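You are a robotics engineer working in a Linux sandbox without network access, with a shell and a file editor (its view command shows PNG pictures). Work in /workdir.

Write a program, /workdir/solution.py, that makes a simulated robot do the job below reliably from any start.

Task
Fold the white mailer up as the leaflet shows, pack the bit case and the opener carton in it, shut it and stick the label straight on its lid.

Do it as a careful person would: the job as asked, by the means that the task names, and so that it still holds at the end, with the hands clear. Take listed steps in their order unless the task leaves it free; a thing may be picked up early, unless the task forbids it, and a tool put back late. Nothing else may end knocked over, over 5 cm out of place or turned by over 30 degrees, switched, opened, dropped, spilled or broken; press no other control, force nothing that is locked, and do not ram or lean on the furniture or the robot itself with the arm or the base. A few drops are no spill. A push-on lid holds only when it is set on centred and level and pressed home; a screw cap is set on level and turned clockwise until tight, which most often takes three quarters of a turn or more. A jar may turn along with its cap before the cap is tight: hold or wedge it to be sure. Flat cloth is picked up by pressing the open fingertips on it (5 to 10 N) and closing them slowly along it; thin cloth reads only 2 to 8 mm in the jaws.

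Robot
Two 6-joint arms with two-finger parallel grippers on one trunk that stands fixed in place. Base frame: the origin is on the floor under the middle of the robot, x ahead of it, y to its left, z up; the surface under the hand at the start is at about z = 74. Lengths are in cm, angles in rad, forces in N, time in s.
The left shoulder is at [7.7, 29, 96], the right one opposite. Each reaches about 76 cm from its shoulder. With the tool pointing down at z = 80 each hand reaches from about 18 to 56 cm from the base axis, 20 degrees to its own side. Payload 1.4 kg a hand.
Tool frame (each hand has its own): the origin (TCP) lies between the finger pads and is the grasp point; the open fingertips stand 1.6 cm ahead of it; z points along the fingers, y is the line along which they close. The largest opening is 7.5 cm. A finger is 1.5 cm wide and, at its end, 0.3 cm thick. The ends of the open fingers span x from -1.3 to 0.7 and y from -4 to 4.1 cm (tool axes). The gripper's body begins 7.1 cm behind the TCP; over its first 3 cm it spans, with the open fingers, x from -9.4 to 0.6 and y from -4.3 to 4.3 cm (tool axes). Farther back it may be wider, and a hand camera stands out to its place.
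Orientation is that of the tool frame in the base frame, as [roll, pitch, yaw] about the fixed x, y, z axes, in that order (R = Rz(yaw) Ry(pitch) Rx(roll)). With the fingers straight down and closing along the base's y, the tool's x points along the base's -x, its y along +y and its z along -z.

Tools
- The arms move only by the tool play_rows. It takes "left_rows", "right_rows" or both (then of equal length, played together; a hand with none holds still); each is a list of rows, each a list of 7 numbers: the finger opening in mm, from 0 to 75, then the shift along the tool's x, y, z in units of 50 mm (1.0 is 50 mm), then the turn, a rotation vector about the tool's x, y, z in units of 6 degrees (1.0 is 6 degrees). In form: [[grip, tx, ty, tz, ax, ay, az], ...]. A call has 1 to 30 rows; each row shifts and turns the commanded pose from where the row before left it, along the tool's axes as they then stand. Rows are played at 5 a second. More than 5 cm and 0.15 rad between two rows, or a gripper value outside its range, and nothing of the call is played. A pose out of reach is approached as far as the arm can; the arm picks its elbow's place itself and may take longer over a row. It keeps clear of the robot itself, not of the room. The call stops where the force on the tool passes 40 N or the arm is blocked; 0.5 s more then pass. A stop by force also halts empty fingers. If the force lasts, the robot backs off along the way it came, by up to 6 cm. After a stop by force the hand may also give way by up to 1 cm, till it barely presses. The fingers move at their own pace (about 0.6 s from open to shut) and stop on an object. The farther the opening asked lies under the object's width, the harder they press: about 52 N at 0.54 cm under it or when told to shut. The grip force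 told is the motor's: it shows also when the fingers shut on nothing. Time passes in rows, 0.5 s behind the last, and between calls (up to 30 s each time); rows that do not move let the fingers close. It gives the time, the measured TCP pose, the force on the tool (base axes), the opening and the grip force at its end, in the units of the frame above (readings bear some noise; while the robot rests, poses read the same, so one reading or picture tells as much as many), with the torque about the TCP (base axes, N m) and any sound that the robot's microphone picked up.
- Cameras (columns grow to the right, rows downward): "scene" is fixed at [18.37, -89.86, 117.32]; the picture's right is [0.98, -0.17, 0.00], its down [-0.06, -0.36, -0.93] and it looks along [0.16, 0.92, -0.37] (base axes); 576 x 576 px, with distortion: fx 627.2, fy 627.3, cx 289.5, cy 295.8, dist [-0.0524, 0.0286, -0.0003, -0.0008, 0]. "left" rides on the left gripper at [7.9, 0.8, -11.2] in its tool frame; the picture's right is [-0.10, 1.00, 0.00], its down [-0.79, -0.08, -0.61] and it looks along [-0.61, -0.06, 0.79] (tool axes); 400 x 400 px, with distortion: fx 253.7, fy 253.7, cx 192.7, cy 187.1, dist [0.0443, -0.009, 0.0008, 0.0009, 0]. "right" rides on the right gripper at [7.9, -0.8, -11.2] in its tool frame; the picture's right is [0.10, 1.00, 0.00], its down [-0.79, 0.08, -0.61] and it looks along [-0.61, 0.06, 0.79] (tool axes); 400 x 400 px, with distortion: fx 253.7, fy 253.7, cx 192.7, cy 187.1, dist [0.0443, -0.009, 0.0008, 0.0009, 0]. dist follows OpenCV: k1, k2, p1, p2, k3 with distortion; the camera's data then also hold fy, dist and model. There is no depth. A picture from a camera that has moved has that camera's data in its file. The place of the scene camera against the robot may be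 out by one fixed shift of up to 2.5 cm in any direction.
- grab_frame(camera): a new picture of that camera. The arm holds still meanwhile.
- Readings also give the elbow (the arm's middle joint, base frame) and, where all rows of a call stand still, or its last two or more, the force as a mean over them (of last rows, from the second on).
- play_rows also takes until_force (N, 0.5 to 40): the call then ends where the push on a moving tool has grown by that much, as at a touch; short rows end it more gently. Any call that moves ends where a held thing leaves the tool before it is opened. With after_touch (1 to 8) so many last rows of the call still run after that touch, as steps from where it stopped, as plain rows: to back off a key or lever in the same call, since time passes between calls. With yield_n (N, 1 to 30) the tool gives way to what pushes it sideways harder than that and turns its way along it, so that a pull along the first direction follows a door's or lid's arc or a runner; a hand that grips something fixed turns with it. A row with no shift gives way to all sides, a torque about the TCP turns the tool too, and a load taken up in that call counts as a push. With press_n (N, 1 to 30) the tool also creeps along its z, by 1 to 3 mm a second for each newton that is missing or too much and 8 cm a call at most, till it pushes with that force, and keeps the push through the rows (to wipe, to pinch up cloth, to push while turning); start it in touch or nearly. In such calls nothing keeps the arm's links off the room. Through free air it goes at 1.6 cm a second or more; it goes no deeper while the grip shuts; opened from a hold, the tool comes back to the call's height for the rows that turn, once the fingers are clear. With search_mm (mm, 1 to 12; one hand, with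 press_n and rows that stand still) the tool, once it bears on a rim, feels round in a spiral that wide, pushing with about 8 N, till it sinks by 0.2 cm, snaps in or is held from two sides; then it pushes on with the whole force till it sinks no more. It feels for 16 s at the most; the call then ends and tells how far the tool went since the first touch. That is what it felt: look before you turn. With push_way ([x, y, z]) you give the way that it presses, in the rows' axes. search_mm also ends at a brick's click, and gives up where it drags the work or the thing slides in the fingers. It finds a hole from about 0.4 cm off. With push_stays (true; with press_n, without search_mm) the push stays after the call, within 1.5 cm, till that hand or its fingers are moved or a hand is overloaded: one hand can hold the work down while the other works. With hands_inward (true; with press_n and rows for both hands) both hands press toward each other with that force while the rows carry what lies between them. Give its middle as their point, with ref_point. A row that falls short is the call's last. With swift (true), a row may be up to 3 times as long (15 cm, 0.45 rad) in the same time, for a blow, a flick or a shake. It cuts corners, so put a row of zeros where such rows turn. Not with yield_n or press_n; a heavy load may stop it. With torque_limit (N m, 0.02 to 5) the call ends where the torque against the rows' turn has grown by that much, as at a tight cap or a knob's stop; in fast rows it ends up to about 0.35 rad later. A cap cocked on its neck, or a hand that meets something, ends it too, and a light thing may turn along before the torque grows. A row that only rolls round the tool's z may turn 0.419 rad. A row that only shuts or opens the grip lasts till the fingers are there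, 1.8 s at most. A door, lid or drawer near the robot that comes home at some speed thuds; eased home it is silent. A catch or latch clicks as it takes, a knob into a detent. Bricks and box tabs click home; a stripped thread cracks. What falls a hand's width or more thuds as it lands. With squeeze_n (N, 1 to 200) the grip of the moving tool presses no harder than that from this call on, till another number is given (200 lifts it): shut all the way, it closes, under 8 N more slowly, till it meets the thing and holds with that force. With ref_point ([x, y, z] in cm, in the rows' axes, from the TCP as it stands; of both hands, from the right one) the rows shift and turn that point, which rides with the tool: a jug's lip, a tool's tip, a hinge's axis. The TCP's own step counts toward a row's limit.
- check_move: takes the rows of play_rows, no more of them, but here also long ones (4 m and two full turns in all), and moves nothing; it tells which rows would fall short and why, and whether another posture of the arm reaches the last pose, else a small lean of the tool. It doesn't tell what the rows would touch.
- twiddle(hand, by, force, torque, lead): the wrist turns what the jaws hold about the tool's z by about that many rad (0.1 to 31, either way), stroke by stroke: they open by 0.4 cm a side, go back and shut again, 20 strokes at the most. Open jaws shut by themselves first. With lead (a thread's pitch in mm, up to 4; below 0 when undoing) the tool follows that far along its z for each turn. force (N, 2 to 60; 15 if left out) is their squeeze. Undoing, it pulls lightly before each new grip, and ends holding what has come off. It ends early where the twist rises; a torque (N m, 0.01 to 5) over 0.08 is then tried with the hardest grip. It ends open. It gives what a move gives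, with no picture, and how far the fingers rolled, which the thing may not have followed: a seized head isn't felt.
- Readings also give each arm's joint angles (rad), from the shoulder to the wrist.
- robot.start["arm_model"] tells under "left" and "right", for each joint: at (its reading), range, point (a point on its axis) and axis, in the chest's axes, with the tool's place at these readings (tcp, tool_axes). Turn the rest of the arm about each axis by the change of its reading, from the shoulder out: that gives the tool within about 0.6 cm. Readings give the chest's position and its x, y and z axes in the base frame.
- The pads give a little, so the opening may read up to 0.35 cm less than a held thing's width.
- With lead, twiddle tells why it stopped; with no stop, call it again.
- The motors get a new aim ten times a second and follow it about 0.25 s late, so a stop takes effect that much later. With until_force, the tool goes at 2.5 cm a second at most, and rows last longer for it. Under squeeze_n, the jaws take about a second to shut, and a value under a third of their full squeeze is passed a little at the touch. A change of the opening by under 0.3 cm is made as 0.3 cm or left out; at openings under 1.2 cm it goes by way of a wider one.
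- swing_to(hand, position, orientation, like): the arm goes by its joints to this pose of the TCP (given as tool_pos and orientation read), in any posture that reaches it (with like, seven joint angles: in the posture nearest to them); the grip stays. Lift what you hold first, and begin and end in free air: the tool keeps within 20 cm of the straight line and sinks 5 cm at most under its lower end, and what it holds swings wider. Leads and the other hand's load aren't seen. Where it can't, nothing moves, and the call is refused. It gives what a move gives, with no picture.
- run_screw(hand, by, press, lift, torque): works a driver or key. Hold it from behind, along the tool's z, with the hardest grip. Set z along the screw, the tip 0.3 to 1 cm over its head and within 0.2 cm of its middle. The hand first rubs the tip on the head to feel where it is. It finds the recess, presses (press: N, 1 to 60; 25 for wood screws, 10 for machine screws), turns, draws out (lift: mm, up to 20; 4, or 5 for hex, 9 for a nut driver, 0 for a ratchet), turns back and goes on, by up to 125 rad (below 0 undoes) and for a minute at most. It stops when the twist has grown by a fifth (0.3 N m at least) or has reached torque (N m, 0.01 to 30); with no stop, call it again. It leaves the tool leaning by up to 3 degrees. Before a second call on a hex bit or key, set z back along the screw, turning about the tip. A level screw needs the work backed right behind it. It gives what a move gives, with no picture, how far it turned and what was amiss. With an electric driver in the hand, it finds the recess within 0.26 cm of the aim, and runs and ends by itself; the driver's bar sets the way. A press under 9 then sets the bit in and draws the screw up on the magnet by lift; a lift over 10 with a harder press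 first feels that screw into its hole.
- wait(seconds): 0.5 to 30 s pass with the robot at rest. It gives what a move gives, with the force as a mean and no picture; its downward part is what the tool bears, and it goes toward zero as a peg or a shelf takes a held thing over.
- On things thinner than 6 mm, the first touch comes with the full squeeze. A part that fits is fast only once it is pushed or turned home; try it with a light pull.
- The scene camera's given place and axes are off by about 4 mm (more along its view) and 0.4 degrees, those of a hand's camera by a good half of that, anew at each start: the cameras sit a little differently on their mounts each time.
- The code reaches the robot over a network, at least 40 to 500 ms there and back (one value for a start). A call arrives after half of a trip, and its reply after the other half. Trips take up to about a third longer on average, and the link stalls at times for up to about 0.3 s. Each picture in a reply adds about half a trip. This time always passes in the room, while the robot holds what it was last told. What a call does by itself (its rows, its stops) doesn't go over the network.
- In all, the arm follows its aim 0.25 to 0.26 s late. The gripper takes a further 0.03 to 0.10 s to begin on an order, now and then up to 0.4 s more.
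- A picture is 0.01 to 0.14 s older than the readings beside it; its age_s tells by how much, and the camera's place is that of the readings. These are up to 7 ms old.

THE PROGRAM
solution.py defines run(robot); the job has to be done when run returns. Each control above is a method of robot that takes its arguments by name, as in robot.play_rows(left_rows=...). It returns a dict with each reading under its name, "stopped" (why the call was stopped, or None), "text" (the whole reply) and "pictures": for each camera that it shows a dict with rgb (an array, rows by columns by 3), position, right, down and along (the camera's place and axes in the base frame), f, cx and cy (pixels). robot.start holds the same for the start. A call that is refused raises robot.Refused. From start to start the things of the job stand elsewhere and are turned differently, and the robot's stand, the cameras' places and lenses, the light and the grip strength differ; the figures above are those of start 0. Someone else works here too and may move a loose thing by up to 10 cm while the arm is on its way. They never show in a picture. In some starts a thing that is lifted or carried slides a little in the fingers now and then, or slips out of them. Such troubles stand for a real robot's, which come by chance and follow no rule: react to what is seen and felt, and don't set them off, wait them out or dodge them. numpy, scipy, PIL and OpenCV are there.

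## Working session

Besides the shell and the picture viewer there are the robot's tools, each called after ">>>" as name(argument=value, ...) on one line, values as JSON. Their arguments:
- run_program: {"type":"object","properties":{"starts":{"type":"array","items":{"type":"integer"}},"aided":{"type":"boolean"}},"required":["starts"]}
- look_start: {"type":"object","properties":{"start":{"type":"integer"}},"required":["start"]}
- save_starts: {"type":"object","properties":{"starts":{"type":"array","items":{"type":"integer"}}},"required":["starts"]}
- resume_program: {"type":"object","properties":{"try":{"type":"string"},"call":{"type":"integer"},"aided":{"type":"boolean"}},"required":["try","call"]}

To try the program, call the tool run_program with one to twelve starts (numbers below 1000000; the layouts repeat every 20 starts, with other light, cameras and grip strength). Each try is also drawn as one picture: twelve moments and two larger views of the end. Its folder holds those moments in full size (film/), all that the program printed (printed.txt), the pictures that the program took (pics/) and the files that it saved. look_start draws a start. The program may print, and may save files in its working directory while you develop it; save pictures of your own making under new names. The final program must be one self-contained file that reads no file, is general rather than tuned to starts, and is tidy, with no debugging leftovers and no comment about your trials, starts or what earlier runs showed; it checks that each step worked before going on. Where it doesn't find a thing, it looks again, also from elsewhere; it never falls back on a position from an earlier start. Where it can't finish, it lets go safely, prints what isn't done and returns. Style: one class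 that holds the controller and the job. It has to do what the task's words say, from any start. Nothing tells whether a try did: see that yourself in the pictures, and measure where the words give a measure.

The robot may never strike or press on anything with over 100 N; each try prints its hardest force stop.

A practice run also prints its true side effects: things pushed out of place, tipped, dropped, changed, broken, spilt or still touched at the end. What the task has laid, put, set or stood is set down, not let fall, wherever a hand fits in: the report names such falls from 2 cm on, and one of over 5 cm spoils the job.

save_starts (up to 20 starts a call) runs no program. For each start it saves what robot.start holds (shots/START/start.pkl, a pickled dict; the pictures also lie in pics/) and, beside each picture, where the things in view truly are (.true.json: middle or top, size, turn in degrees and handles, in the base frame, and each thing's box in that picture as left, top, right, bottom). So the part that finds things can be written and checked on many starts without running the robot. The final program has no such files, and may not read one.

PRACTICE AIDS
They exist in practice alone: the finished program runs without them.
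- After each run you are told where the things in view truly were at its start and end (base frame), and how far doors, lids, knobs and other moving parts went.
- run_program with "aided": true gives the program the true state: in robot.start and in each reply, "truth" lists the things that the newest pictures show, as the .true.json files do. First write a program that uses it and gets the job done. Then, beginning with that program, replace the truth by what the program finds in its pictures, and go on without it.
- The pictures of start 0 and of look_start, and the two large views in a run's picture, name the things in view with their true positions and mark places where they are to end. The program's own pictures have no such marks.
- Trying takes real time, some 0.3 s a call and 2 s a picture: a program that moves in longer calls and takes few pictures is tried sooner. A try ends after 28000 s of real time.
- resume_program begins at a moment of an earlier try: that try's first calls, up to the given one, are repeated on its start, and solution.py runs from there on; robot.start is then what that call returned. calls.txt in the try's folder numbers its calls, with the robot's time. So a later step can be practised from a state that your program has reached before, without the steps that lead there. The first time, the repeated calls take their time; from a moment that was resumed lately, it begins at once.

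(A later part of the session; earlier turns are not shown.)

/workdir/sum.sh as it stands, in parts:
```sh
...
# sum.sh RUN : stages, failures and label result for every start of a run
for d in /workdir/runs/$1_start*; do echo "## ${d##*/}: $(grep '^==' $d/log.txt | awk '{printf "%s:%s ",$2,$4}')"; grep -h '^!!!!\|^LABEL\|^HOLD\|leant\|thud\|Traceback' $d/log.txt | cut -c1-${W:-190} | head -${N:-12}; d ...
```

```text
truly, parts that move: white mailer left inner wall turns from 90 (shut) to 0 (open) degrees: 0 at the start, 0 to 118 on the way, 101.9 at the end; white mailer left wall top turns from 90 (shut) to 0 (open) degrees: 0 at the start, 0 to 80.2 on the way, 77.3 at the end; white mailer left outer wall turns from 90 (shut) to 0 (open) degrees: -0 at the start, -0 to 90.4 on the way, 89.7 at the end; white mailer left front ear turns from 90 (shut) to 0 (open) degrees: -0 at the start, -53.2 to 139.5 on the way, 89.5 at the end; white mailer right outer wall turns from 90 (shut) to 0 (open) degrees: -0 at the start, -0 to 90.4 on the way, 89.6 at the end; white mailer left back ear turns from 90 (shut) to 0 (open) degrees: 0 at the start, -76 to 146.1 on the way, 89.5 at the end; white mailer right back ear turns from 90 (shut) to 0 (open) degrees: 0 at the start, -76 to 146.2 on the way, 89.5 at the end; white mailer right wall top turns from 90 (shut) to 0 (open) degrees: 0 at the start, 0 to 88.7 on the way, 79.9 at the end
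Trying to fold the wings: the opener carton has slid under a wing.

start 34: the program ran to its end; ended at 1037 s after 645 calls; force stops 0; side effects: none; picture: runs/124_start34/film.png
truly, at the start (base frame, cm): white mailer middle [27.5, -1.0, 74.1], turned -116.0 degrees; bit case middle [28.3, 39.4, 74.9], turned 137.0 degrees; white mailer inside top [27.8, -1.2, 74.3], turned -116.0 degrees; opener carton middle [44.1, 27.5, 74.9], turned 78.0 degrees; label middle [41.5, -29.1, 81.5], turned -100.0 degrees; white mailer right back ear middle [30.0, -14.9, 74.1], turned to 0.0 degrees (shut 90.0, open 0.0); white mailer back wall middle [35.2, -4.7, 74.1], turned to -0.0 degrees (shut 90.0, open 0.0); white mailer left inner wall middle [36.0, 16.5, 74.1], turned to 0.0 degrees (shut 90.0, open 0.0); white mailer right outer wall middle [22.0, -12.2, 74.1], turned to -0.0 degrees (shut 90.0, open 0.0); white mailer right lid wing middle [38.1, -17.9, 74.1], turned to 0.0 degrees (shut 90.0, open 0.0); white mailer left wall top middle [34.5, 13.4, 74.1], turned to 0.0 degrees (shut 90.0, open 0.0); white mailer lid middle [42.7, -8.4, 74.1], turned to -0.0 degrees (shut 90.0, open 0.0); white mailer right wall top middle [20.5, -15.4, 74.1], turned to 0.0 degrees (shut 90.0, open 0.0); white mailer left front ear middle [24.9, 12.9, 74.1], turned to -0.0 degrees (shut 90.0, open 0.0); white mailer left outer wall middle [33.0, 10.2, 74.1], turned to -0.0 degrees (shut 90.0, open 0.0); white mailer right inner wall middle [19.0, -18.4, 74.1], turned to 0.0 degrees (shut 90.0, open 0.0)
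truly, at the end (base frame, cm): white mailer middle [39.9, 10.7, 74.1], turned -80.0 degrees; label middle [39.5, 9.3, 80.4], turned -81.0 degrees; white mailer right wall top middle [41.5, 1.8, 80.5], turned to 79.7 degrees (shut 90.0, open 0.0); white mailer left wall top middle [38.3, 19.6, 80.5], turned to 77.2 degrees (shut 90.0, open 0.0); white mailer right outer wall middle [41.6, 1.5, 77.3], turned to 89.6 degrees (shut 90.0, open 0.0); white mailer right front ear middle [38.5, 1.3, 77.2], turned to 89.5 degrees (shut 90.0, open 0.0); white mailer right inner wall middle [41.4, 2.2, 77.5], turned to 99.5 degrees (shut 90.0, open 0.0); white mailer left outer wall middle [38.2, 19.9, 77.3], turned to 89.7 degrees (shut 90.0, open 0.0); white mailer right lid wing middle [41.4, 2.9, 77.9], turned to 95.5 degrees (shut 90.0, open 0.0); white mailer left inner wall middle [38.3, 19.2, 77.5], turned to 102.0 degrees (shut 90.0, open 0.0); white mailer left front ear middle [35.2, 19.0, 77.2], turned to 89.5 degrees (shut 90.0, open 0.0); white mailer left lid wing middle [38.5, 18.8, 77.9], turned to 89.1 degrees (shut 90.0, open 0.0); label feeder middle [45.8, -29.8, 77.7], turned -100.0 degrees; white mailer lid middle [39.9, 10.7, 80.2], turned to 91.3 degrees (shut 90.0, open 0.0); white mailer tuck flap middle [34.8, 9.8, 77.2], turned to 88.3 degrees (shut 90.0, open 0.0); white mailer front wall middle [34.5, 9.7, 77.3], turned to 88.6 degrees (shut 90.0, open 0.0)
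truly, parts that move: white mailer right back ear turns from 90 (shut) to 0 (open) degrees: 0 at the start, -74.5 to 156 on the way, 89.5 at the end; white mailer back wall turns from 90 (shut) to 0 (open) degrees: -0 at the start, -0 to 161.6 on the way, 91.2 at the end; white mailer left inner wall turns from 90 (shut) to 0 (open) degrees: 0 at the start, 0 to 119.9 on the way, 102 at the end; white mailer right outer wall turns from 90 (shut) to 0 (open) degrees: -0 at the start, -0 to 90.4 on the way, 89.6 at the end; white mailer right lid wing turns from 90 (shut) to 0 (open) degrees: 0 at the start, 0 to 163.9 on the way, 95.5 at the end; white mailer left wall top turns from 90 (shut) to 0 (open) degrees: 0 at the start, 0 to 80.8 on the way, 77.2 at the end; white mailer lid turns from 90 (shut) to 0 (open) degrees: -0 at the start, -54 to 91.3 on the way, 91.3 at the end; white mailer right wall top turns from 90 (shut) to 0 (open) degrees: 0 at the start, 0 to 89 on the way, 79.7 at the end
Trying to make room: the opener carton slipped from the fingers.
Trying to pack the bit case: the bit case has moved.
Trying to fold the wings: the opener carton has slid under a wing.
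Trying to shut the lid: the lid does not shut.
Trying to shut the lid: the lid does not shut.
Trying to shut the lid: the lid does not shut.
Trying to shut the lid: the lid does not shut.
Trying to shut the lid: the lid does not shut.

start 35: the program ran to its end; ended at 818 s after 468 calls; force stops 0; side effects: none; picture: runs/124_start35/film.png
truly, at the start (base frame, cm): white mailer middle [42.8, -1.0, 74.1], turned -82.0 degrees; bit case middle [43.3, 35.4, 74.9], turned -89.0 degrees; white mailer inside top [43.2, -0.9, 74.3], turned -82.0 degrees; opener carton middle [55.3, 29.2, 74.9], turned 121.0 degrees; label middle [47.6, -40.4, 81.5], turned -59.0 degrees; white mailer front wall middle [34.4, -2.2, 74.1], turned to 0.0 degrees (shut 90.0, open 0.0); white mailer right front ear middle [36.2, -13.5, 74.1], turned to -0.0 degrees (shut 90.0, open 0.0); white mailer left front ear middle [32.8, 9.0, 74.1], turned to -0.0 degrees (shut 90.0, open 0.0); white mailer right outer wall middle [44.6, -13.3, 74.1], turned to -0.0 degrees (shut 90.0, open 0.0); white mailer left wall top middle [40.4, 14.8, 74.1], turned to 0.0 degrees (shut 90.0, open 0.0); white mailer left outer wall middle [41.0, 11.4, 74.1], turned to -0.0 degrees (shut 90.0, open 0.0); white mailer left inner wall middle [39.9, 18.2, 74.1], turned to 0.0 degrees (shut 90.0, open 0.0); white mailer right wall top middle [45.2, -16.8, 74.1], turned to 0.0 degrees (shut 90.0, open 0.0); white mailer right inner wall middle [45.7, -20.2, 74.1], turned to 0.0 degrees (shut 90.0, open 0.0); white mailer back wall middle [51.3, 0.3, 74.1], turned to -0.0 degrees (shut 90.0, open 0.0); white mailer right back ear middle [52.8, -11.0, 74.1], turned to 0.0 degrees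 (shut 90.0, open 0.0)
truly, at the end (base frame, cm): label middle [38.9, 6.2, 80.4], turned -85.0 degrees; white mailer right wall top middle [39.4, -1.2, 80.5], turned to 80.0 degrees (shut 90.0, open 0.0); white mailer left wall top middle [37.7, 16.8, 80.5], turned to 78.5 degrees (shut 90.0, open 0.0); white mailer right outer wall middle [39.4, -1.5, 77.3], turned to 89.6 degrees (shut 90.0, open 0.0); white mailer right inner wall middle [39.3, -0.8, 77.5], turned to 99.2 degrees (shut 90.0, open 0.0); white mailer left outer wall middle [37.6, 17.1, 77.3], turned to 89.7 degrees (shut 90.0, open 0.0); white mailer right lid wing middle [39.4, 0.0, 77.9], turned to 98.8 degrees (shut 90.0, open 0.0); white mailer left inner wall middle [37.7, 16.4, 77.5], turned to 100.7 degrees (shut 90.0, open 0.0); white mailer left lid wing middle [37.9, 15.8, 77.9], turned to 93.0 degrees (shut 90.0, open 0.0); white mailer lid middle [38.6, 7.8, 80.2], turned to 91.6 degrees (shut 90.0, open 0.0); white mailer tuck flap middle [33.4, 7.3, 77.2], turned to 87.9 degrees (shut 90.0, open 0.0); white mailer front wall middle [33.1, 7.3, 77.3], turned to 89.5 degrees (shut 90.0, open 0.0); white mailer back wall middle [43.8, 8.3, 77.3], turned to 90.9 degrees (shut 90.0, open 0.0); label feeder middle [51.3, -38.2, 77.7], turned -59.0 degrees; white mailer leaflet middle [82.1, -11.2, 87.3], turned -97.0 degrees
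truly, parts that move: white mailer front wall turns from 90 (shut) to 0 (open) degrees: 0 at the start, -0.1 to 157.6 on the way, 89.5 at the end; white mailer right front ear turns from 90 (shut) to 0 (open) degrees: -0 at the start, -66.7 to 144.4 on the way, 89.5 at the end; white mailer left front ear turns from 90 (shut) to 0 (open) degrees: -0 at the start, -66.7 to 141.6 on the way, 89.5 at the end; white mailer right outer wall turns from 90 (shut) to 0 (open) degrees: -0 at the start, -0 to 90.4 on the way, 89.6 at the end; white mailer left wall top turns from 90 (shut) to 0 (open) degrees: 0 at the start, 0 to 80.6 on the way, 78.5 at the end; white mailer left outer wall turns from 90 (shut) to 0 (open) degrees: -0 at the start, -0 to 90.4 on the way, 89.7 at the end; white mailer left inner wall turns from 90 (shut) to 0 (open) degrees: 0 at the start, 0 to 118.9 on the way, 100.7 at the end; white mailer right wall top turns from 90 (shut) to 0 (open) degrees: 0 at the start, 0 to 90.6 on the way, 80 at the end

start 37: the program ran to its end; ended at 810 s after 482 calls; force stops 0; side effects: none; picture: runs/124_start37/film.png
truly, at the start (base frame, cm): white mailer middle [31.2, -1.3, 74.1], turned -100.0 degrees; bit case middle [27.2, 28.8, 74.9], turned -17.0 degrees; white mailer inside top [31.6, -1.4, 74.3], turned -100.0 degrees; opener carton middle [43.7, 27.7, 74.9], turned -177.0 degrees; label middle [44.2, -35.1, 81.5], turned -123.0 degrees; white mailer right outer wall middle [29.1, -13.6, 74.1], turned to -0.0 degrees (shut 90.0, open 0.0); white mailer right wall top middle [28.4, -17.0, 74.1], turned to 0.0 degrees (shut 90.0, open 0.0); white mailer right back ear middle [37.5, -14.0, 74.1], turned to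 0.0 degrees (shut 90.0, open 0.0); white mailer right inner wall middle [27.8, -20.4, 74.1], turned to 0.0 degrees (shut 90.0, open 0.0); white mailer right front ear middle [21.0, -11.0, 74.1], turned to -0.0 degrees (shut 90.0, open 0.0); white mailer back wall middle [39.7, -2.8, 74.1], turned to -0.0 degrees (shut 90.0, open 0.0); white mailer left wall top middle [34.0, 14.4, 74.1], turned to 0.0 degrees (shut 90.0, open 0.0); white mailer left outer wall middle [33.4, 11.0, 74.1], turned to -0.0 degrees (shut 90.0, open 0.0); white mailer left inner wall middle [34.6, 17.8, 74.1], turned to 0.0 degrees (shut 90.0, open 0.0); white mailer left front ear middle [24.9, 11.4, 74.1], turned to -0.0 degrees (shut 90.0, open 0.0); white mailer front wall middle [22.8, 0.2, 74.1], turned to 0.0 degrees (shut 90.0, open 0.0)
truly, at the end (base frame, cm): label middle [38.7, 7.3, 80.4], turned -82.0 degrees; white mailer right wall top middle [40.1, 0.7, 80.5], turned to 79.5 degrees (shut 90.0, open 0.0); white mailer left wall top middle [37.4, 18.5, 80.5], turned to 78.7 degrees (shut 90.0, open 0.0); white mailer right outer wall middle [40.1, 0.3, 77.3], turned to 89.6 degrees (shut 90.0, open 0.0); white mailer left outer wall middle [37.3, 18.8, 77.3], turned to 89.7 degrees (shut 90.0, open 0.0); white mailer right inner wall middle [40.0, 1.0, 77.5], turned to 99.7 degrees (shut 90.0, open 0.0); white mailer left inner wall middle [37.4, 18.1, 77.5], turned to 100.5 degrees (shut 90.0, open 0.0); white mailer right lid wing middle [40.0, 1.8, 77.9], turned to 96.7 degrees (shut 90.0, open 0.0); white mailer lid middle [38.7, 9.6, 80.2], turned to 91.3 degrees (shut 90.0, open 0.0); white mailer front wall middle [33.3, 8.8, 77.3], turned to 89.1 degrees (shut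 90.0, open 0.0); white mailer tuck flap middle [33.6, 8.8, 77.2], turned to 88.3 degrees (shut 90.0, open 0.0); white mailer back wall middle [44.0, 10.4, 77.3], turned to 91.2 degrees (shut 90.0, open 0.0); label feeder middle [47.8, -37.5, 77.7], turned -123.0 degrees; white mailer leaflet middle [72.2, -2.5, 87.3], turned -105.0 degrees
truly, parts that move: white mailer right outer wall turns from 90 (shut) to 0 (open) degrees: -0 at the start, -0 to 90.4 on the way, 89.6 at the end; white mailer right wall top turns from 90 (shut) to 0 (open) degrees: 0 at the start, 0 to 89.2 on the way, 79.5 at the end; white mailer right back ear turns from 90 (shut) to 0 (open) degrees: 0 at the start, -76.5 to 148.6 on the way, 89.5 at the end; white mailer right inner wall turns from 90 (shut) to 0 (open) degrees: 0 at the start, 0 to 117.6 on the way, 99.7 at the end; white mailer right front ear turns from 90 (shut) to 0 (open) degrees: -0 at the start, -68.8 to 146.7 on the way, 89.5 at the end; white mailer back wall turns from 90 (shut) to 0 (open) degrees: -0 at the start, -0 to 162.1 on the way, 91.2 at the end; white mailer left wall top turns from 90 (shut) to 0 (open) degrees: 0 at the start, 0 to 80.3 on the way, 78.7 at the end; white mailer left outer wall turns from 90 (shut) to 0 (open) degrees: -0 at the start, -0 to 90.4 on the way, 89.7 at the end

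start 39: the program ran to its end; ended at 795 s after 494 calls; force stops 0; side effects: none; picture: runs/124_start39/film.png
truly, at the start (base frame, cm): white mailer middle [40.9, -11.5, 74.1], turned -59.0 degrees; bit case middle [45.6, 32.0, 74.9], turned 14.0 degrees; white mailer inside top [41.2, -11.3, 74.3], turned -59.0 degrees; opener carton middle [52.5, 23.3, 74.9], turned -169.0 degrees; label middle [50.0, -42.5, 81.5], turned -65.0 degrees; white mailer front wall middle [33.6, -15.9, 74.1], turned to 0.0 degrees (shut 90.0, open 0.0); white mailer right front ear middle [39.6, -25.6, 74.1], turned to -0.0 degrees (shut 90.0, open 0.0); white mailer right outer wall middle [47.4, -22.2, 74.1], turned to -0.0 degrees (shut 90.0, open 0.0); white mailer left front ear middle [27.8, -6.2, 74.1], turned to -0.0 degrees (shut 90.0, open 0.0); white mailer right wall top middle [49.2, -25.2, 74.1], turned to 0.0 degrees (shut 90.0, open 0.0); white mailer back wall middle [48.2, -7.0, 74.1], turned to -0.0 degrees (shut 90.0, open 0.0); white mailer left outer wall middle [34.4, -0.8, 74.1], turned to -0.0 degrees (shut 90.0, open 0.0); white mailer left inner wall middle [30.8, 5.1, 74.1], turned to 0.0 degrees (shut 90.0, open 0.0); white mailer right back ear middle [54.0, -16.8, 74.1], turned to 0.0 degrees (shut 90.0, open 0.0); white mailer right inner wall middle [51.0, -28.1, 74.1], turned to 0.0 degrees (shut 90.0, open 0.0); white mailer left wall top middle [32.6, 2.2, 74.1], turned to 0.0 degrees (shut 90.0, open 0.0)
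truly, at the end (base frame, cm): white mailer middle [39.3, 8.4, 74.1], turned -80.0 degrees; label middle [39.6, 6.7, 80.4], turned -81.0 degrees; white mailer right wall top middle [40.8, -0.5, 80.5], turned to 79.6 degrees (shut 90.0, open 0.0); white mailer left wall top middle [37.8, 17.3, 80.5], turned to 78.5 degrees (shut 90.0, open 0.0); white mailer right outer wall middle [40.9, -0.8, 77.3], turned to 89.6 degrees (shut 90.0, open 0.0); white mailer right inner wall middle [40.7, -0.1, 77.5], turned to 99.7 degrees (shut 90.0, open 0.0); white mailer left outer wall middle [37.7, 17.7, 77.3], turned to 89.7 degrees (shut 90.0, open 0.0); white mailer right lid wing middle [40.7, 0.7, 77.9], turned to 97.3 degrees (shut 90.0, open 0.0); white mailer left inner wall middle [37.9, 17.0, 77.5], turned to 100.7 degrees (shut 90.0, open 0.0); white mailer left lid wing middle [38.1, 16.4, 77.9], turned to 93.8 degrees (shut 90.0, open 0.0); white mailer lid middle [39.3, 8.4, 80.2], turned to 91.3 degrees (shut 90.0, open 0.0); white mailer front wall middle [33.9, 7.5, 77.3], turned to 89.1 degrees (shut 90.0, open 0.0); white mailer tuck flap middle [34.2, 7.6, 77.2], turned to 88.3 degrees (shut 90.0, open 0.0); white mailer back wall middle [44.6, 9.3, 77.3], turned to 91.2 degrees (shut 90.0, open 0.0); label feeder middle [53.9, -40.7, 77.7], turned -65.0 degrees; white mailer leaflet middle [81.5, -5.4, 87.3], turned -101.0 degrees
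truly, parts that move: white mailer front wall turns from 90 (shut) to 0 (open) degrees: 0 at the start, 0 to 159.1 on the way, 89.1 at the end; white mailer right front ear turns from 90 (shut) to 0 (open) degrees: -0 at the start, -71.8 to 146.3 on the way, 89.5 at the end; white mailer right outer wall turns from 90 (shut) to 0 (open) degrees: -0 at the start, -0.1 to 90.4 on the way, 89.6 at the end; white mailer left front ear turns from 90 (shut) to 0 (open) degrees: -0 at the start, -71.8 to 141.1 on the way, 89.5 at the end; white mailer right wall top turns from 90 (shut) to 0 (open) degrees: 0 at the start, 0 to 89 on the way, 79.6 at the end; white mailer back wall turns from 90 (shut) to 0 (open) degrees: -0 at the start, -0 to 162.7 on the way, 91.2 at the end; white mailer left outer wall turns from 90 (shut) to 0 (open) degrees: -0 at the start, -0.1 to 90.4 on the way, 89.7 at the end; white mailer left inner wall turns from 90 (shut) to 0 (open) degrees: 0 at the start, 0 to 119.7 on the way, 100.7 at the end
Trying to make room: the opener carton has moved.

start 40: the program ran to its end; ended at 766 s after 474 calls; force stops 0; side effects: none; picture: runs/124_start40/film.png
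truly, at the start (base frame, cm): white mailer middle [29.2, -3.4, 74.1], turned -81.0 degrees; bit case middle [27.1, 31.7, 74.9], turned 56.0 degrees; white mailer inside top [29.6, -3.3, 74.3], turned -81.0 degrees; opener carton middle [38.4, 27.7, 74.9], turned 87.0 degrees; label middle [36.3, -43.3, 81.5], turned -115.0 degrees; white mailer left wall top middle [26.8, 12.4, 74.1], turned to 0.0 degrees (shut 90.0, open 0.0); white mailer right wall top middle [31.6, -19.2, 74.1], turned to 0.0 degrees (shut 90.0, open 0.0); white mailer left outer wall middle [27.3, 9.0, 74.1], turned to -0.0 degrees (shut 90.0, open 0.0); white mailer left inner wall middle [26.3, 15.8, 74.1], turned to 0.0 degrees (shut 90.0, open 0.0); white mailer right outer wall middle [31.0, -15.8, 74.1], turned to -0.0 degrees (shut 90.0, open 0.0); white mailer right back ear middle [39.2, -13.4, 74.1], turned to 0.0 degrees (shut 90.0, open 0.0); white mailer left back ear middle [35.8, 9.1, 74.1], turned to 0.0 degrees (shut 90.0, open 0.0); white mailer right inner wall middle [32.1, -22.6, 74.1], turned to 0.0 degrees (shut 90.0, open 0.0); white mailer left front ear middle [19.2, 6.6, 74.1], turned to -0.0 degrees (shut 90.0, open 0.0); white mailer right front ear middle [22.6, -15.9, 74.1], turned to -0.0 degrees (shut 90.0, open 0.0); white mailer right lid wing middle [47.5, -11.3, 74.1], turned to 0.0 degrees (shut 90.0, open 0.0)
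truly, at the end (base frame, cm): white mailer middle [38.7, 10.3, 74.1], turned -80.0 degrees; label middle [38.7, 8.9, 80.4], turned -82.0 degrees; white mailer right wall top middle [40.2, 1.4, 80.5], turned to 79.8 degrees (shut 90.0, open 0.0); white mailer left wall top middle [37.1, 19.2, 80.5], turned to 78.3 degrees (shut 90.0, open 0.0); white mailer left outer wall middle [37.1, 19.5, 77.3], turned to 89.7 degrees (shut 90.0, open 0.0); white mailer right outer wall middle [40.2, 1.1, 77.3], turned to 89.6 degrees (shut 90.0, open 0.0); white mailer right front ear middle [37.1, 0.9, 77.2], turned to 89.5 degrees (shut 90.0, open 0.0); white mailer left front ear middle [34.0, 18.7, 77.2], turned to 89.5 degrees (shut 90.0, open 0.0); white mailer left inner wall middle [37.2, 18.8, 77.5], turned to 100.9 degrees (shut 90.0, open 0.0); white mailer left lid wing middle [37.4, 18.5, 77.9], turned to 89.1 degrees (shut 90.0, open 0.0); white mailer right inner wall middle [40.1, 1.8, 77.5], turned to 99.5 degrees (shut 90.0, open 0.0); white mailer right lid wing middle [40.1, 2.4, 77.9], turned to 92.9 degrees (shut 90.0, open 0.0); white mailer lid middle [38.7, 10.3, 80.2], turned to 91.3 degrees (shut 90.0, open 0.0); white mailer tuck flap middle [33.6, 9.5, 77.2], turned to 88.2 degrees (shut 90.0, open 0.0); white mailer front wall middle [33.2, 9.4, 77.3], turned to 88.0 degrees (shut 90.0, open 0.0); white mailer back wall middle [43.9, 11.2, 77.3], turned to 91.2 degrees (shut 90.0, open 0.0)
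truly, parts that move: white mailer left wall top turns from 90 (shut) to 0 (open) degrees: 0 at the start, 0 to 80.2 on the way, 78.3 at the end; white mailer right wall top turns from 90 (shut) to 0 (open) degrees: 0 at the start, 0 to 89 on the way, 79.8 at the end; white mailer left outer wall turns from 90 (shut) to 0 (open) degrees: -0 at the start, -0 to 90.4 on the way, 89.7 at the end; white mailer left inner wall turns from 90 (shut) to 0 (open) degrees: 0 at the start, 0 to 118.7 on the way, 100.9 at the end; white mailer right outer wall turns from 90 (shut) to 0 (open) degrees: -0 at the start, -0 to 90.4 on the way, 89.6 at the end; white mailer right back ear turns from 90 (shut) to 0 (open) degrees: 0 at the start, -77.2 to 139.5 on the way, 89.5 at the end; white mailer left back ear turns from 90 (shut) to 0 (open) degrees: 0 at the start, -77.2 to 150.4 on the way, 89.5 at the end; white mailer right inner wall turns from 90 (shut) to 0 (open) degrees: 0 at the start, 0 to 110.2 on the way, 99.5 at the end

start 43: the program ran to its end; ended at 322 s after 227 calls; force stops 0; side effects: none; picture: runs/124_start43/film.png
truly, at the start (base frame, cm): white mailer middle [36.9, -8.0, 74.1], turned -98.0 degrees; bit case middle [37.9, 34.3, 74.9], turned -5.0 degrees; white mailer inside top [37.3, -8.1, 74.3], turned -98.0 degrees; opener carton middle [52.6, 39.3, 74.9], turned 30.0 degrees; label middle [49.9, -32.7, 81.5], turned -69.0 degrees; white mailer front wall middle [28.5, -6.9, 74.1], turned to 0.0 degrees (shut 90.0, open 0.0); white mailer right front ear middle [27.1, -18.2, 74.1], turned to -0.0 degrees (shut 90.0, open 0.0); white mailer left inner wall middle [39.5, 11.2, 74.1], turned to 0.0 degrees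 (shut 90.0, open 0.0); white mailer left front ear middle [30.1, 4.4, 74.1], turned to -0.0 degrees (shut 90.0, open 0.0); white mailer left wall top middle [39.0, 7.8, 74.1], turned to 0.0 degrees (shut 90.0, open 0.0); white mailer right outer wall middle [35.3, -20.4, 74.1], turned to -0.0 degrees (shut 90.0, open 0.0); white mailer left outer wall middle [38.5, 4.4, 74.1], turned to -0.0 degrees (shut 90.0, open 0.0); white mailer right wall top middle [34.8, -23.9, 74.1], turned to 0.0 degrees (shut 90.0, open 0.0); white mailer back wall middle [45.4, -9.1, 74.1], turned to -0.0 degrees (shut 90.0, open 0.0); white mailer right inner wall middle [34.4, -27.3, 74.1], turned to 0.0 degrees (shut 90.0, open 0.0); white mailer right back ear middle [43.7, -20.4, 74.1], turned to 0.0 degrees (shut 90.0, open 0.0)
truly, at the end (base frame, cm): white mailer middle [31.4, 4.5, 74.2], turned -45.0 degrees; white mailer inside top [31.7, 4.8, 74.3], turned -45.0 degrees; opener carton middle [52.6, 39.3, 74.9], turned 30.0 degrees; label middle [49.9, -32.7, 81.5], turned -69.0 degrees; white mailer left lid wing middle [28.7, 16.5, 85.5], turned to 11.6 degrees (shut 90.0, open 0.0); white mailer right lid wing middle [43.7, 1.9, 85.4], turned to 0.0 degrees (shut 90.0, open 0.0); white mailer left back ear middle [28.6, 17.0, 77.3], turned to -39.4 degrees (shut 90.0, open 0.0); white mailer right inner wall middle [45.1, -9.3, 74.2], turned to 0.2 degrees (shut 90.0, open 0.0); white mailer tuck flap middle [38.3, 11.3, 92.9], turned to 0.6 degrees (shut 90.0, open 0.0); white mailer right wall top middle [42.7, -6.9, 74.2], turned to 0.3 degrees (shut 90.0, open 0.0); white mailer lid middle [36.3, 9.3, 85.4], turned to -23.8 degrees (shut 90.0, open 0.0); white mailer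 left wall top middle [20.2, 15.9, 74.1], turned to 0.1 degrees (shut 90.0, open 0.0); white mailer left inner wall middle [17.8, 18.3, 74.2], turned to 0.1 degrees (shut 90.0, open 0.0); white mailer left outer wall middle [22.6, 13.4, 74.2], turned to -0.2 degrees (shut 90.0, open 0.0); white mailer right outer wall middle [40.2, -4.4, 74.2], turned to 0.1 degrees (shut 90.0, open 0.0); white mailer right front ear middle [33.4, -9.5, 74.3], turned to 1.0 degrees (shut 90.0, open 0.0)
truly, parts that move: white mailer front wall turns from 90 (shut) to 0 (open) degrees: 0 at the start, -0.7 to 1.3 on the way, 1.3 at the end; white mailer right front ear turns from 90 (shut) to 0 (open) degrees: -0 at the start, -0 to 1.2 on the way, 1 at the end; white mailer left inner wall turns from 90 (shut) to 0 (open) degrees: 0 at the start, 0 to 0.2 on the way, 0.1 at the end; white mailer left front ear turns from 90 (shut) to 0 (open) degrees: -0 at the start, -0 to 1.4 on the way, 1 at the end; white mailer left wall top turns from 90 (shut) to 0 (open) degrees: 0 at the start, 0 to 0.3 on the way, 0.1 at the end; white mailer right outer wall turns from 90 (shut) to 0 (open) degrees: -0 at the start, -0 to 0.8 on the way, 0.1 at the end; white mailer left outer wall turns from 90 (shut) to 0 (open) degrees: -0 at the start, -0.2 to 1.3 on the way, -0.2 at the end; white mailer right wall top turns from 90 (shut) to 0 (open) degrees: 0 at the start, 0 to 0.3 on the way, 0.3 at the end
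Trying to fold the front wall: a move was stopped (out of reach).
Trying to fold the front wall: a move was stopped (out of reach).
Trying to fold the front wall: a move was stopped (out of reach).
Trying to fold the front wall: a move was stopped (out of reach).
Trying to fold the front wall: a move was stopped (out of reach).
Trying to fold the front wall: a move was stopped (out of reach).
Not done: fold the front wall, fold the left side, fold the right side, crease the tuck flap, pack the bit case, pack the opener carton, fold the wings, shut the lid, peel the label, stick the label on.

start 46: the program ran to its end; ended at 817 s after 502 calls; force stops 0; side effects: none; picture: runs/124_start46/film.png
truly, at the start (base frame, cm): white mailer middle [41.3, 2.1, 74.1], turned -99.0 degrees; bit case middle [46.5, 39.4, 74.9], turned 10.0 degrees; white mailer inside top [41.7, 2.0, 74.3], turned -99.0 degrees; opener carton middle [61.0, 43.5, 74.9], turned -23.0 degrees; label middle [52.9, -28.0, 81.5], turned -86.0 degrees; white mailer right front ear middle [31.3, -7.9, 74.1], turned to -0.0 degrees (shut 90.0, open 0.0); white mailer right outer wall middle [39.4, -10.3, 74.1], turned to -0.0 degrees (shut 90.0, open 0.0); white mailer right wall top middle [38.9, -13.7, 74.1], turned to 0.0 degrees (shut 90.0, open 0.0); white mailer right inner wall middle [38.4, -17.1, 74.1], turned to 0.0 degrees (shut 90.0, open 0.0); white mailer front wall middle [32.9, 3.3, 74.1], turned to 0.0 degrees (shut 90.0, open 0.0); white mailer left front ear middle [34.7, 14.6, 74.1], turned to -0.0 degrees (shut 90.0, open 0.0); white mailer left wall top middle [43.7, 17.9, 74.1], turned to 0.0 degrees (shut 90.0, open 0.0); white mailer right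 back ear middle [47.9, -10.4, 74.1], turned to 0.0 degrees (shut 90.0, open 0.0); white mailer left inner wall middle [44.2, 21.3, 74.1], turned to 0.0 degrees (shut 90.0, open 0.0); white mailer left outer wall middle [43.1, 14.4, 74.1], turned to -0.0 degrees (shut 90.0, open 0.0); white mailer back wall middle [49.8, 0.8, 74.1], turned to -0.0 degrees (shut 90.0, open 0.0)
truly, at the end (base frame, cm): white mailer middle [38.3, 8.9, 74.1], turned -81.0 degrees; label middle [38.2, 7.1, 80.4], turned -83.0 degrees; white mailer right wall top middle [39.7, 0.0, 80.5], turned to 79.9 degrees (shut 90.0, open 0.0); white mailer left wall top middle [36.9, 17.8, 80.5], turned to 78.5 degrees (shut 90.0, open 0.0); white mailer right outer wall middle [39.8, -0.4, 77.3], turned to 89.6 degrees (shut 90.0, open 0.0); white mailer left outer wall middle [36.9, 18.1, 77.3], turned to 89.7 degrees (shut 90.0, open 0.0); white mailer right inner wall middle [39.7, 0.3, 77.5], turned to 99.3 degrees (shut 90.0, open 0.0); white mailer right lid wing middle [39.9, 1.2, 77.9], turned to 98.0 degrees (shut 90.0, open 0.0); white mailer left front ear middle [33.9, 17.3, 77.2], turned to 89.5 degrees (shut 90.0, open 0.0); white mailer left inner wall middle [37.0, 17.4, 77.5], turned to 100.7 degrees (shut 90.0, open 0.0); white mailer lid middle [38.6, 8.9, 80.2], turned to 93.2 degrees (shut 90.0, open 0.0); white mailer tuck flap middle [33.4, 8.1, 77.2], turned to 86.2 degrees (shut 90.0, open 0.0); white mailer front wall middle [32.9, 8.0, 77.3], turned to 88.0 degrees (shut 90.0, open 0.0); label feeder middle [57.2, -27.7, 77.7], turned -86.0 degrees; white mailer back wall middle [43.7, 9.7, 77.3], turned to 89.4 degrees (shut 90.0, open 0.0)
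truly, parts that move: white mailer right front ear turns from 90 (shut) to 0 (open) degrees: -0 at the start, -71.9 to 138.3 on the way, 89.5 at the end; white mailer right outer wall turns from 90 (shut) to 0 (open) degrees: -0 at the start, -0.1 to 90.4 on the way, 89.6 at the end; white mailer right wall top turns from 90 (shut) to 0 (open) degrees: 0 at the start, 0 to 88.4 on the way, 79.9 at the end; white mailer right inner wall turns from 90 (shut) to 0 (open) degrees: 0 at the start, 0 to 111.1 on the way, 99.3 at the end; white mailer front wall turns from 90 (shut) to 0 (open) degrees: 0 at the start, -1 to 159.1 on the way, 88 at the end; white mailer left front ear turns from 90 (shut) to 0 (open) degrees: -0 at the start, -71.9 to 142.6 on the way, 89.5 at the end; white mailer left wall top turns from 90 (shut) to 0 (open) degrees: 0 at the start, 0 to 81.2 on the way, 78.5 at the end; white mailer right back ear turns from 90 (shut) to 0 (open) degrees: 0 at the start, -76.1 to 140.3 on the way, 89.5 at the end
Trying to fold the front wall: a move was stopped (out of reach).

start 47: the program ran to its end; ended at 846 s after 493 calls; force stops 0; side effects: none; picture: runs/124_start47/film.png
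truly, at the start (base frame, cm): white mailer middle [35.2, -14.4, 74.1], turned -94.0 degrees; bit case middle [37.1, 23.4, 74.9], turned -102.0 degrees; white mailer inside top [35.6, -14.4, 74.3], turned -94.0 degrees; opener carton middle [48.1, 13.2, 74.9], turned 125.0 degrees; label middle [46.0, -46.6, 81.5], turned -105.0 degrees; white mailer left front ear middle [27.6, -2.5, 74.1], turned to -0.0 degrees (shut 90.0, open 0.0); white mailer left wall top middle [36.3, 1.6, 74.1], turned to 0.0 degrees (shut 90.0, open 0.0); white mailer left inner wall middle [36.5, 5.0, 74.1], turned to 0.0 degrees (shut 90.0, open 0.0); white mailer left outer wall middle [36.0, -1.9, 74.1], turned to -0.0 degrees (shut 90.0, open 0.0); white mailer front wall middle [26.7, -13.8, 74.1], turned to 0.0 degrees (shut 90.0, open 0.0); white mailer right front ear middle [26.1, -25.2, 74.1], turned to -0.0 degrees (shut 90.0, open 0.0); white mailer left back ear middle [44.3, -3.6, 74.1], turned to 0.0 degrees (shut 90.0, open 0.0); white mailer right outer wall middle [34.4, -26.8, 74.1], turned to -0.0 degrees (shut 90.0, open 0.0); white mailer right wall top middle [34.1, -30.3, 74.1], turned to 0.0 degrees (shut 90.0, open 0.0); white mailer back wall middle [43.7, -14.9, 74.1], turned to -0.0 degrees (shut 90.0, open 0.0); white mailer right back ear middle [42.8, -26.3, 74.1], turned to 0.0 degrees (shut 90.0, open 0.0)
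truly, at the end (base frame, cm): white mailer middle [39.1, 8.8, 74.1], turned -82.0 degrees; label middle [39.1, 6.5, 80.4], turned -82.0 degrees; white mailer right wall top middle [40.3, -0.2, 80.5], turned to 79.8 degrees (shut 90.0, open 0.0); white mailer left wall top middle [37.9, 17.7, 80.5], turned to 79.4 degrees (shut 90.0, open 0.0); white mailer right outer wall middle [40.3, -0.5, 77.3], turned to 89.6 degrees (shut 90.0, open 0.0); white mailer left outer wall middle [37.8, 18.0, 77.3], turned to 89.6 degrees (shut 90.0, open 0.0); white mailer right inner wall middle [40.2, 0.2, 77.5], turned to 99.4 degrees (shut 90.0, open 0.0); white mailer right lid wing middle [40.4, 1.0, 77.9], turned to 97.4 degrees (shut 90.0, open 0.0); white mailer left inner wall middle [37.9, 17.3, 77.5], turned to 99.8 degrees (shut 90.0, open 0.0); white mailer left lid wing middle [38.2, 16.7, 77.9], turned to 95.3 degrees (shut 90.0, open 0.0); white mailer lid middle [39.2, 8.8, 80.2], turned to 92.7 degrees (shut 90.0, open 0.0); white mailer tuck flap middle [34.0, 8.1, 77.2], turned to 86.8 degrees (shut 90.0, open 0.0); white mailer front wall middle [33.7, 8.0, 77.3], turned to 89.3 degrees (shut 90.0, open 0.0); white mailer back wall middle [44.4, 9.5, 77.3], turned to 89.9 degrees (shut 90.0, open 0.0); white mailer leaflet middle [75.0, -11.7, 87.3], turned -89.0 degrees; label feeder middle [50.1, -47.7, 77.7], turned -105.0 degrees
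truly, parts that move: white mailer left front ear turns from 90 (shut) to 0 (open) degrees: -0 at the start, -70.7 to 139.8 on the way, 89.5 at the end; white mailer left wall top turns from 90 (shut) to 0 (open) degrees: 0 at the start, 0 to 81.9 on the way, 79.4 at the end; white mailer left inner wall turns from 90 (shut) to 0 (open) degrees: 0 at the start, 0 to 119.9 on the way, 99.8 at the end; white mailer left outer wall turns from 90 (shut) to 0 (open) degrees: -0 at the start, -0 to 90.4 on the way, 89.6 at the end; white mailer front wall turns from 90 (shut) to 0 (open) degrees: 0 at the start, 0 to 158.8 on the way, 89.3 at the end; white mailer right front ear turns from 90 (shut) to 0 (open) degrees: -0 at the start, -70.7 to 143.8 on the way, 89.5 at the end; white mailer left back ear turns from 90 (shut) to 0 (open) degrees: 0 at the start, -77.2 to 142.7 on the way, 89.5 at the end; white mailer right outer wall turns from 90 (shut) to 0 (open) degrees: -0 at the start, -0 to 90.4 on the way, 89.6 at the end

start 51: the program ran to its end; ended at 754 s after 456 calls; force stops 0; side effects: none; picture: runs/124_start51/film.png
truly, at the start (base frame, cm): white mailer middle [37.8, 2.6, 74.1], turned -87.0 degrees; bit case middle [37.4, 34.9, 74.9], turned -164.0 degrees; white mailer inside top [38.2, 2.7, 74.3], turned -87.0 degrees; opener carton middle [54.1, 35.6, 74.9], turned -175.0 degrees; label middle [50.2, -30.5, 81.5], turned -74.0 degrees; white mailer right front ear middle [29.9, -9.1, 74.1], turned to -0.0 degrees (shut 90.0, open 0.0); white mailer left inner wall middle [36.9, 22.0, 74.1], turned to 0.0 degrees (shut 90.0, open 0.0); white mailer right outer wall middle [38.3, -9.8, 74.1], turned to -0.0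 degrees (shut 90.0, open 0.0); white mailer left wall top middle [37.0, 18.6, 74.1], turned to 0.0 degrees (shut 90.0, open 0.0); white mailer right wall top middle [38.5, -13.3, 74.1], turned to 0.0 degrees (shut 90.0, open 0.0); white mailer left outer wall middle [37.2, 15.1, 74.1], turned to -0.0 degrees (shut 90.0, open 0.0); white mailer right inner wall middle [38.7, -16.7, 74.1], turned to 0.0 degrees (shut 90.0, open 0.0); white mailer front wall middle [29.3, 2.2, 74.1], turned to 0.0 degrees (shut 90.0, open 0.0); white mailer left back ear middle [45.6, 14.4, 74.1], turned to 0.0 degrees (shut 90.0, open 0.0); white mailer right back ear middle [46.7, -8.3, 74.1], turned to 0.0 degrees (shut 90.0, open 0.0); white mailer left front ear middle [28.8, 13.6, 74.1], turned to -0.0 degrees (shut 90.0, open 0.0)
truly, at the end (base frame, cm): white mailer middle [38.4, 10.3, 74.1], turned -81.0 degrees; label middle [38.0, 9.0, 80.4], turned -82.0 degrees; white mailer right wall top middle [39.8, 1.4, 80.5], turned to 79.8 degrees (shut 90.0, open 0.0); white mailer left wall top middle [37.0, 19.2, 80.5], turned to 78.6 degrees (shut 90.0, open 0.0); white mailer right outer wall middle [39.8, 1.1, 77.3], turned to 89.6 degrees (shut 90.0, open 0.0); white mailer right inner wall middle [39.7, 1.8, 77.5], turned to 99.5 degrees (shut 90.0, open 0.0); white mailer left outer wall middle [36.9, 19.5, 77.3], turned to 89.7 degrees (shut 90.0, open 0.0); white mailer right lid wing middle [39.8, 2.4, 77.9], turned to 95.0 degrees (shut 90.0, open 0.0); white mailer left inner wall middle [37.0, 18.8, 77.5], turned to 100.6 degrees (shut 90.0, open 0.0); white mailer left front ear middle [34.0, 18.7, 77.2], turned to 89.5 degrees (shut 90.0, open 0.0); white mailer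 left lid wing middle [37.3, 18.1, 77.9], turned to 98.0 degrees (shut 90.0, open 0.0); white mailer lid middle [38.4, 10.3, 80.2], turned to 91.4 degrees (shut 90.0, open 0.0); white mailer front wall middle [33.0, 9.4, 77.3], turned to 89.2 degrees (shut 90.0, open 0.0); white mailer tuck flap middle [33.3, 9.5, 77.2], turned to 88.2 degrees (shut 90.0, open 0.0); white mailer back wall middle [43.7, 11.1, 77.3], turned to 91.2 degrees (shut 90.0, open 0.0); label feeder middle [54.3, -29.3, 77.7], turned -74.0 degrees
truly, parts that move: white mailer right front ear turns from 90 (shut) to 0 (open) degrees: -0 at the start, -69.9 to 145.7 on the way, 89.5 at the end; white mailer left inner wall turns from 90 (shut) to 0 (open) degrees: 0 at the start, 0 to 118.1 on the way, 100.6 at the end; white mailer right outer wall turns from 90 (shut) to 0 (open) degrees: -0 at the start, -0 to 90.4 on the way, 89.6 at the end; white mailer left wall top turns from 90 (shut) to 0 (open) degrees: 0 at the start, 0 to 80.6 on the way, 78.6 at the end; white mailer right wall top turns from 90 (shut) to 0 (open) degrees: 0 at the start, 0 to 89.4 on the way, 79.8 at the end; white mailer left outer wall turns from 90 (shut) to 0 (open) degrees: -0 at the start, -0 to 90.4 on the way, 89.7 at the end; white mailer right inner wall turns from 90 (shut) to 0 (open) degrees: 0 at the start, 0 to 117.1 on the way, 99.5 at the end; white mailer front wall turns from 90 (shut) to 0 (open) degrees: 0 at the start, 0 to 158.5 on the way, 89.2 at the end
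```

```bash
cd /workdir && grep -H -E "LABEL|FAIL|HOLD" runs/124_start*/log.txt | sed 's/runs\/124_//; s/\/log.txt//' | cut -c1-220
```

```text
start30:!!!! FAIL pack the bit case the bit case has moved ['pack:1633', 'pick:1196', 'check:1191']
start30:HOLD [-2.5  0.  25. ] [-2.5  0.  25. ] pictures 1 true skew 23.9 [42.3, -7.4, 84.2] 23 [40.2 -8.9 11.1]
start30:LABEL [-0.4 -2.2  6.4] -0.6 3
start32:HOLD [-2.5  0.  50. ] [-2.3 -2.3 52.2] pictures 1 true skew 49.2 [42.7, -8.8, 84.5] 22 [40.1 -8.9 11.2]
start32:LABEL [ 0.1 -4.5  6.4] 0.4 3
start33:!!!! FAIL fold the wings the opener carton has slid under a wing ['fold_wings:1720']
start33:HOLD [-2.5  0.  20. ] [-3. -0. 20.] pictures 1 true skew 19.0 [42.1, -7.0, 83.9] 23 [40.1 -9.1 11. ]
start33:LABEL [ 0.1 -1.5  6.4] -1.0 2
start34:!!!! FAIL make room the opener carton slipped from the fingers ['clear_table:1244']
start34:!!!! FAIL pack the bit case the bit case has moved ['pack:1633', 'pick:1198', 'check:1191']
start34:!!!! FAIL fold the wings the opener carton has slid under a wing ['fold_wings:1720']
start34:!!!! FAIL shut the lid the lid does not shut ['shut:1757']
start34:!!!! FAIL shut the lid the lid does not shut ['shut:1757']
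start34:!!!! FAIL shut the lid the lid does not shut ['shut:1757']
start34:!!!! FAIL shut the lid the lid does not shut ['shut:1757']
start34:!!!! FAIL shut the lid the lid does not shut ['shut:1757']
start34:HOLD [-2.5  0.  45. ] [-2.6  0.3 45. ] pictures 1 true skew 43.9 [41.5, -8.5, 84.6] 22 [39.7 -9.  11.3]
start34:LABEL [-0.6 -1.3  6.4] -1.3 3
start35:HOLD [-2.5  0.  25. ] [-2.3  0.3 22.1] pictures 1 true skew 21.3 [41.8, -7.7, 84.2] 23 [40.  -8.9 11. ]
start35:LABEL [ 0.3 -1.6  6.4] -0.1 3
start37:HOLD [-2.5  0.  55. ] [-2.2 -0.5 55. ] pictures 1 true skew 53.7 [42.5, -9.0, 84.4] 21 [40.1 -9.1 10.9]
start37:LABEL [-0.3 -2.3  6.4] -0.7 3
start39:!!!! FAIL make room the opener carton has moved ['clear_table:1243', 'pick:1196', 'check:1191']
start39:HOLD [-2.5  0.  10. ] [-2.5  0.   9.1] pictures 1 true skew 8.7 [41.5, -7.5, 84.2] 23 [39.9 -9.2 11.1]
start39:LABEL [ 0.  -1.7  6.4] -0.8 3
start40:HOLD [-2.5  0.  25. ] [-2.5  0.4 25. ] pictures 1 true skew 24.7 [42.1, -7.7, 84.2] 23 [40.  -9.  11.1]
start40:LABEL [-0.2 -1.4  6.4] -1.8 3
start43:!!!! FAIL fold the front wall a move was stopped (out of reach) ['fold_front_wall:1416', 'raise_front_wall:1400']
start43:!!!! FAIL fold the front wall a move was stopped (out of reach) ['fold_front_wall:1416', 'raise_front_wall:1400']
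start43:!!!! FAIL fold the front wall a move was stopped (out of reach) ['fold_front_wall:1416', 'raise_front_wall:1400']
start43:!!!! FAIL fold the front wall a move was stopped (out of reach) ['fold_front_wall:1416', 'raise_front_wall:1400']
start43:!!!! FAIL fold the front wall a move was stopped (out of reach) ['fold_front_wall:1416', 'raise_front_wall:1400']
start43:!!!! FAIL fold the front wall a move was stopped (out of reach) ['fold_front_wall:1416', 'raise_front_wall:1397', 'take_lid:1327']
start46:!!!! FAIL fold the front wall a move was stopped (out of reach) ['fold_front_wall:1416', 'raise_front_wall:1399']
start46:HOLD [-2.5  0.  40. ] [-2.5  0.1 40. ] pictures 1 true skew 39.4 [42.1, -8.2, 84.3] 22 [40.  -9.2 11.1]
start46:LABEL [-0.4 -1.8  6.4] -1.7 3
start47:HOLD [-2.5  0.  35. ] [-2.4 -0.6 35. ] pictures 1 true skew 33.0 [41.7, -8.3, 84.4] 22 [40.  -9.2 11.1]
start47:LABEL [-0.3 -2.3  6.4] -0.0 3
start51:HOLD [-2.5  0.  45. ] [-2.5  0.4 42.7] pictures 1 true skew 40.7 [42.1, -8.5, 84.5] 22 [40.2 -8.9 11.1]
start51:LABEL [-0.6 -1.2  6.4] -1.1 3
```

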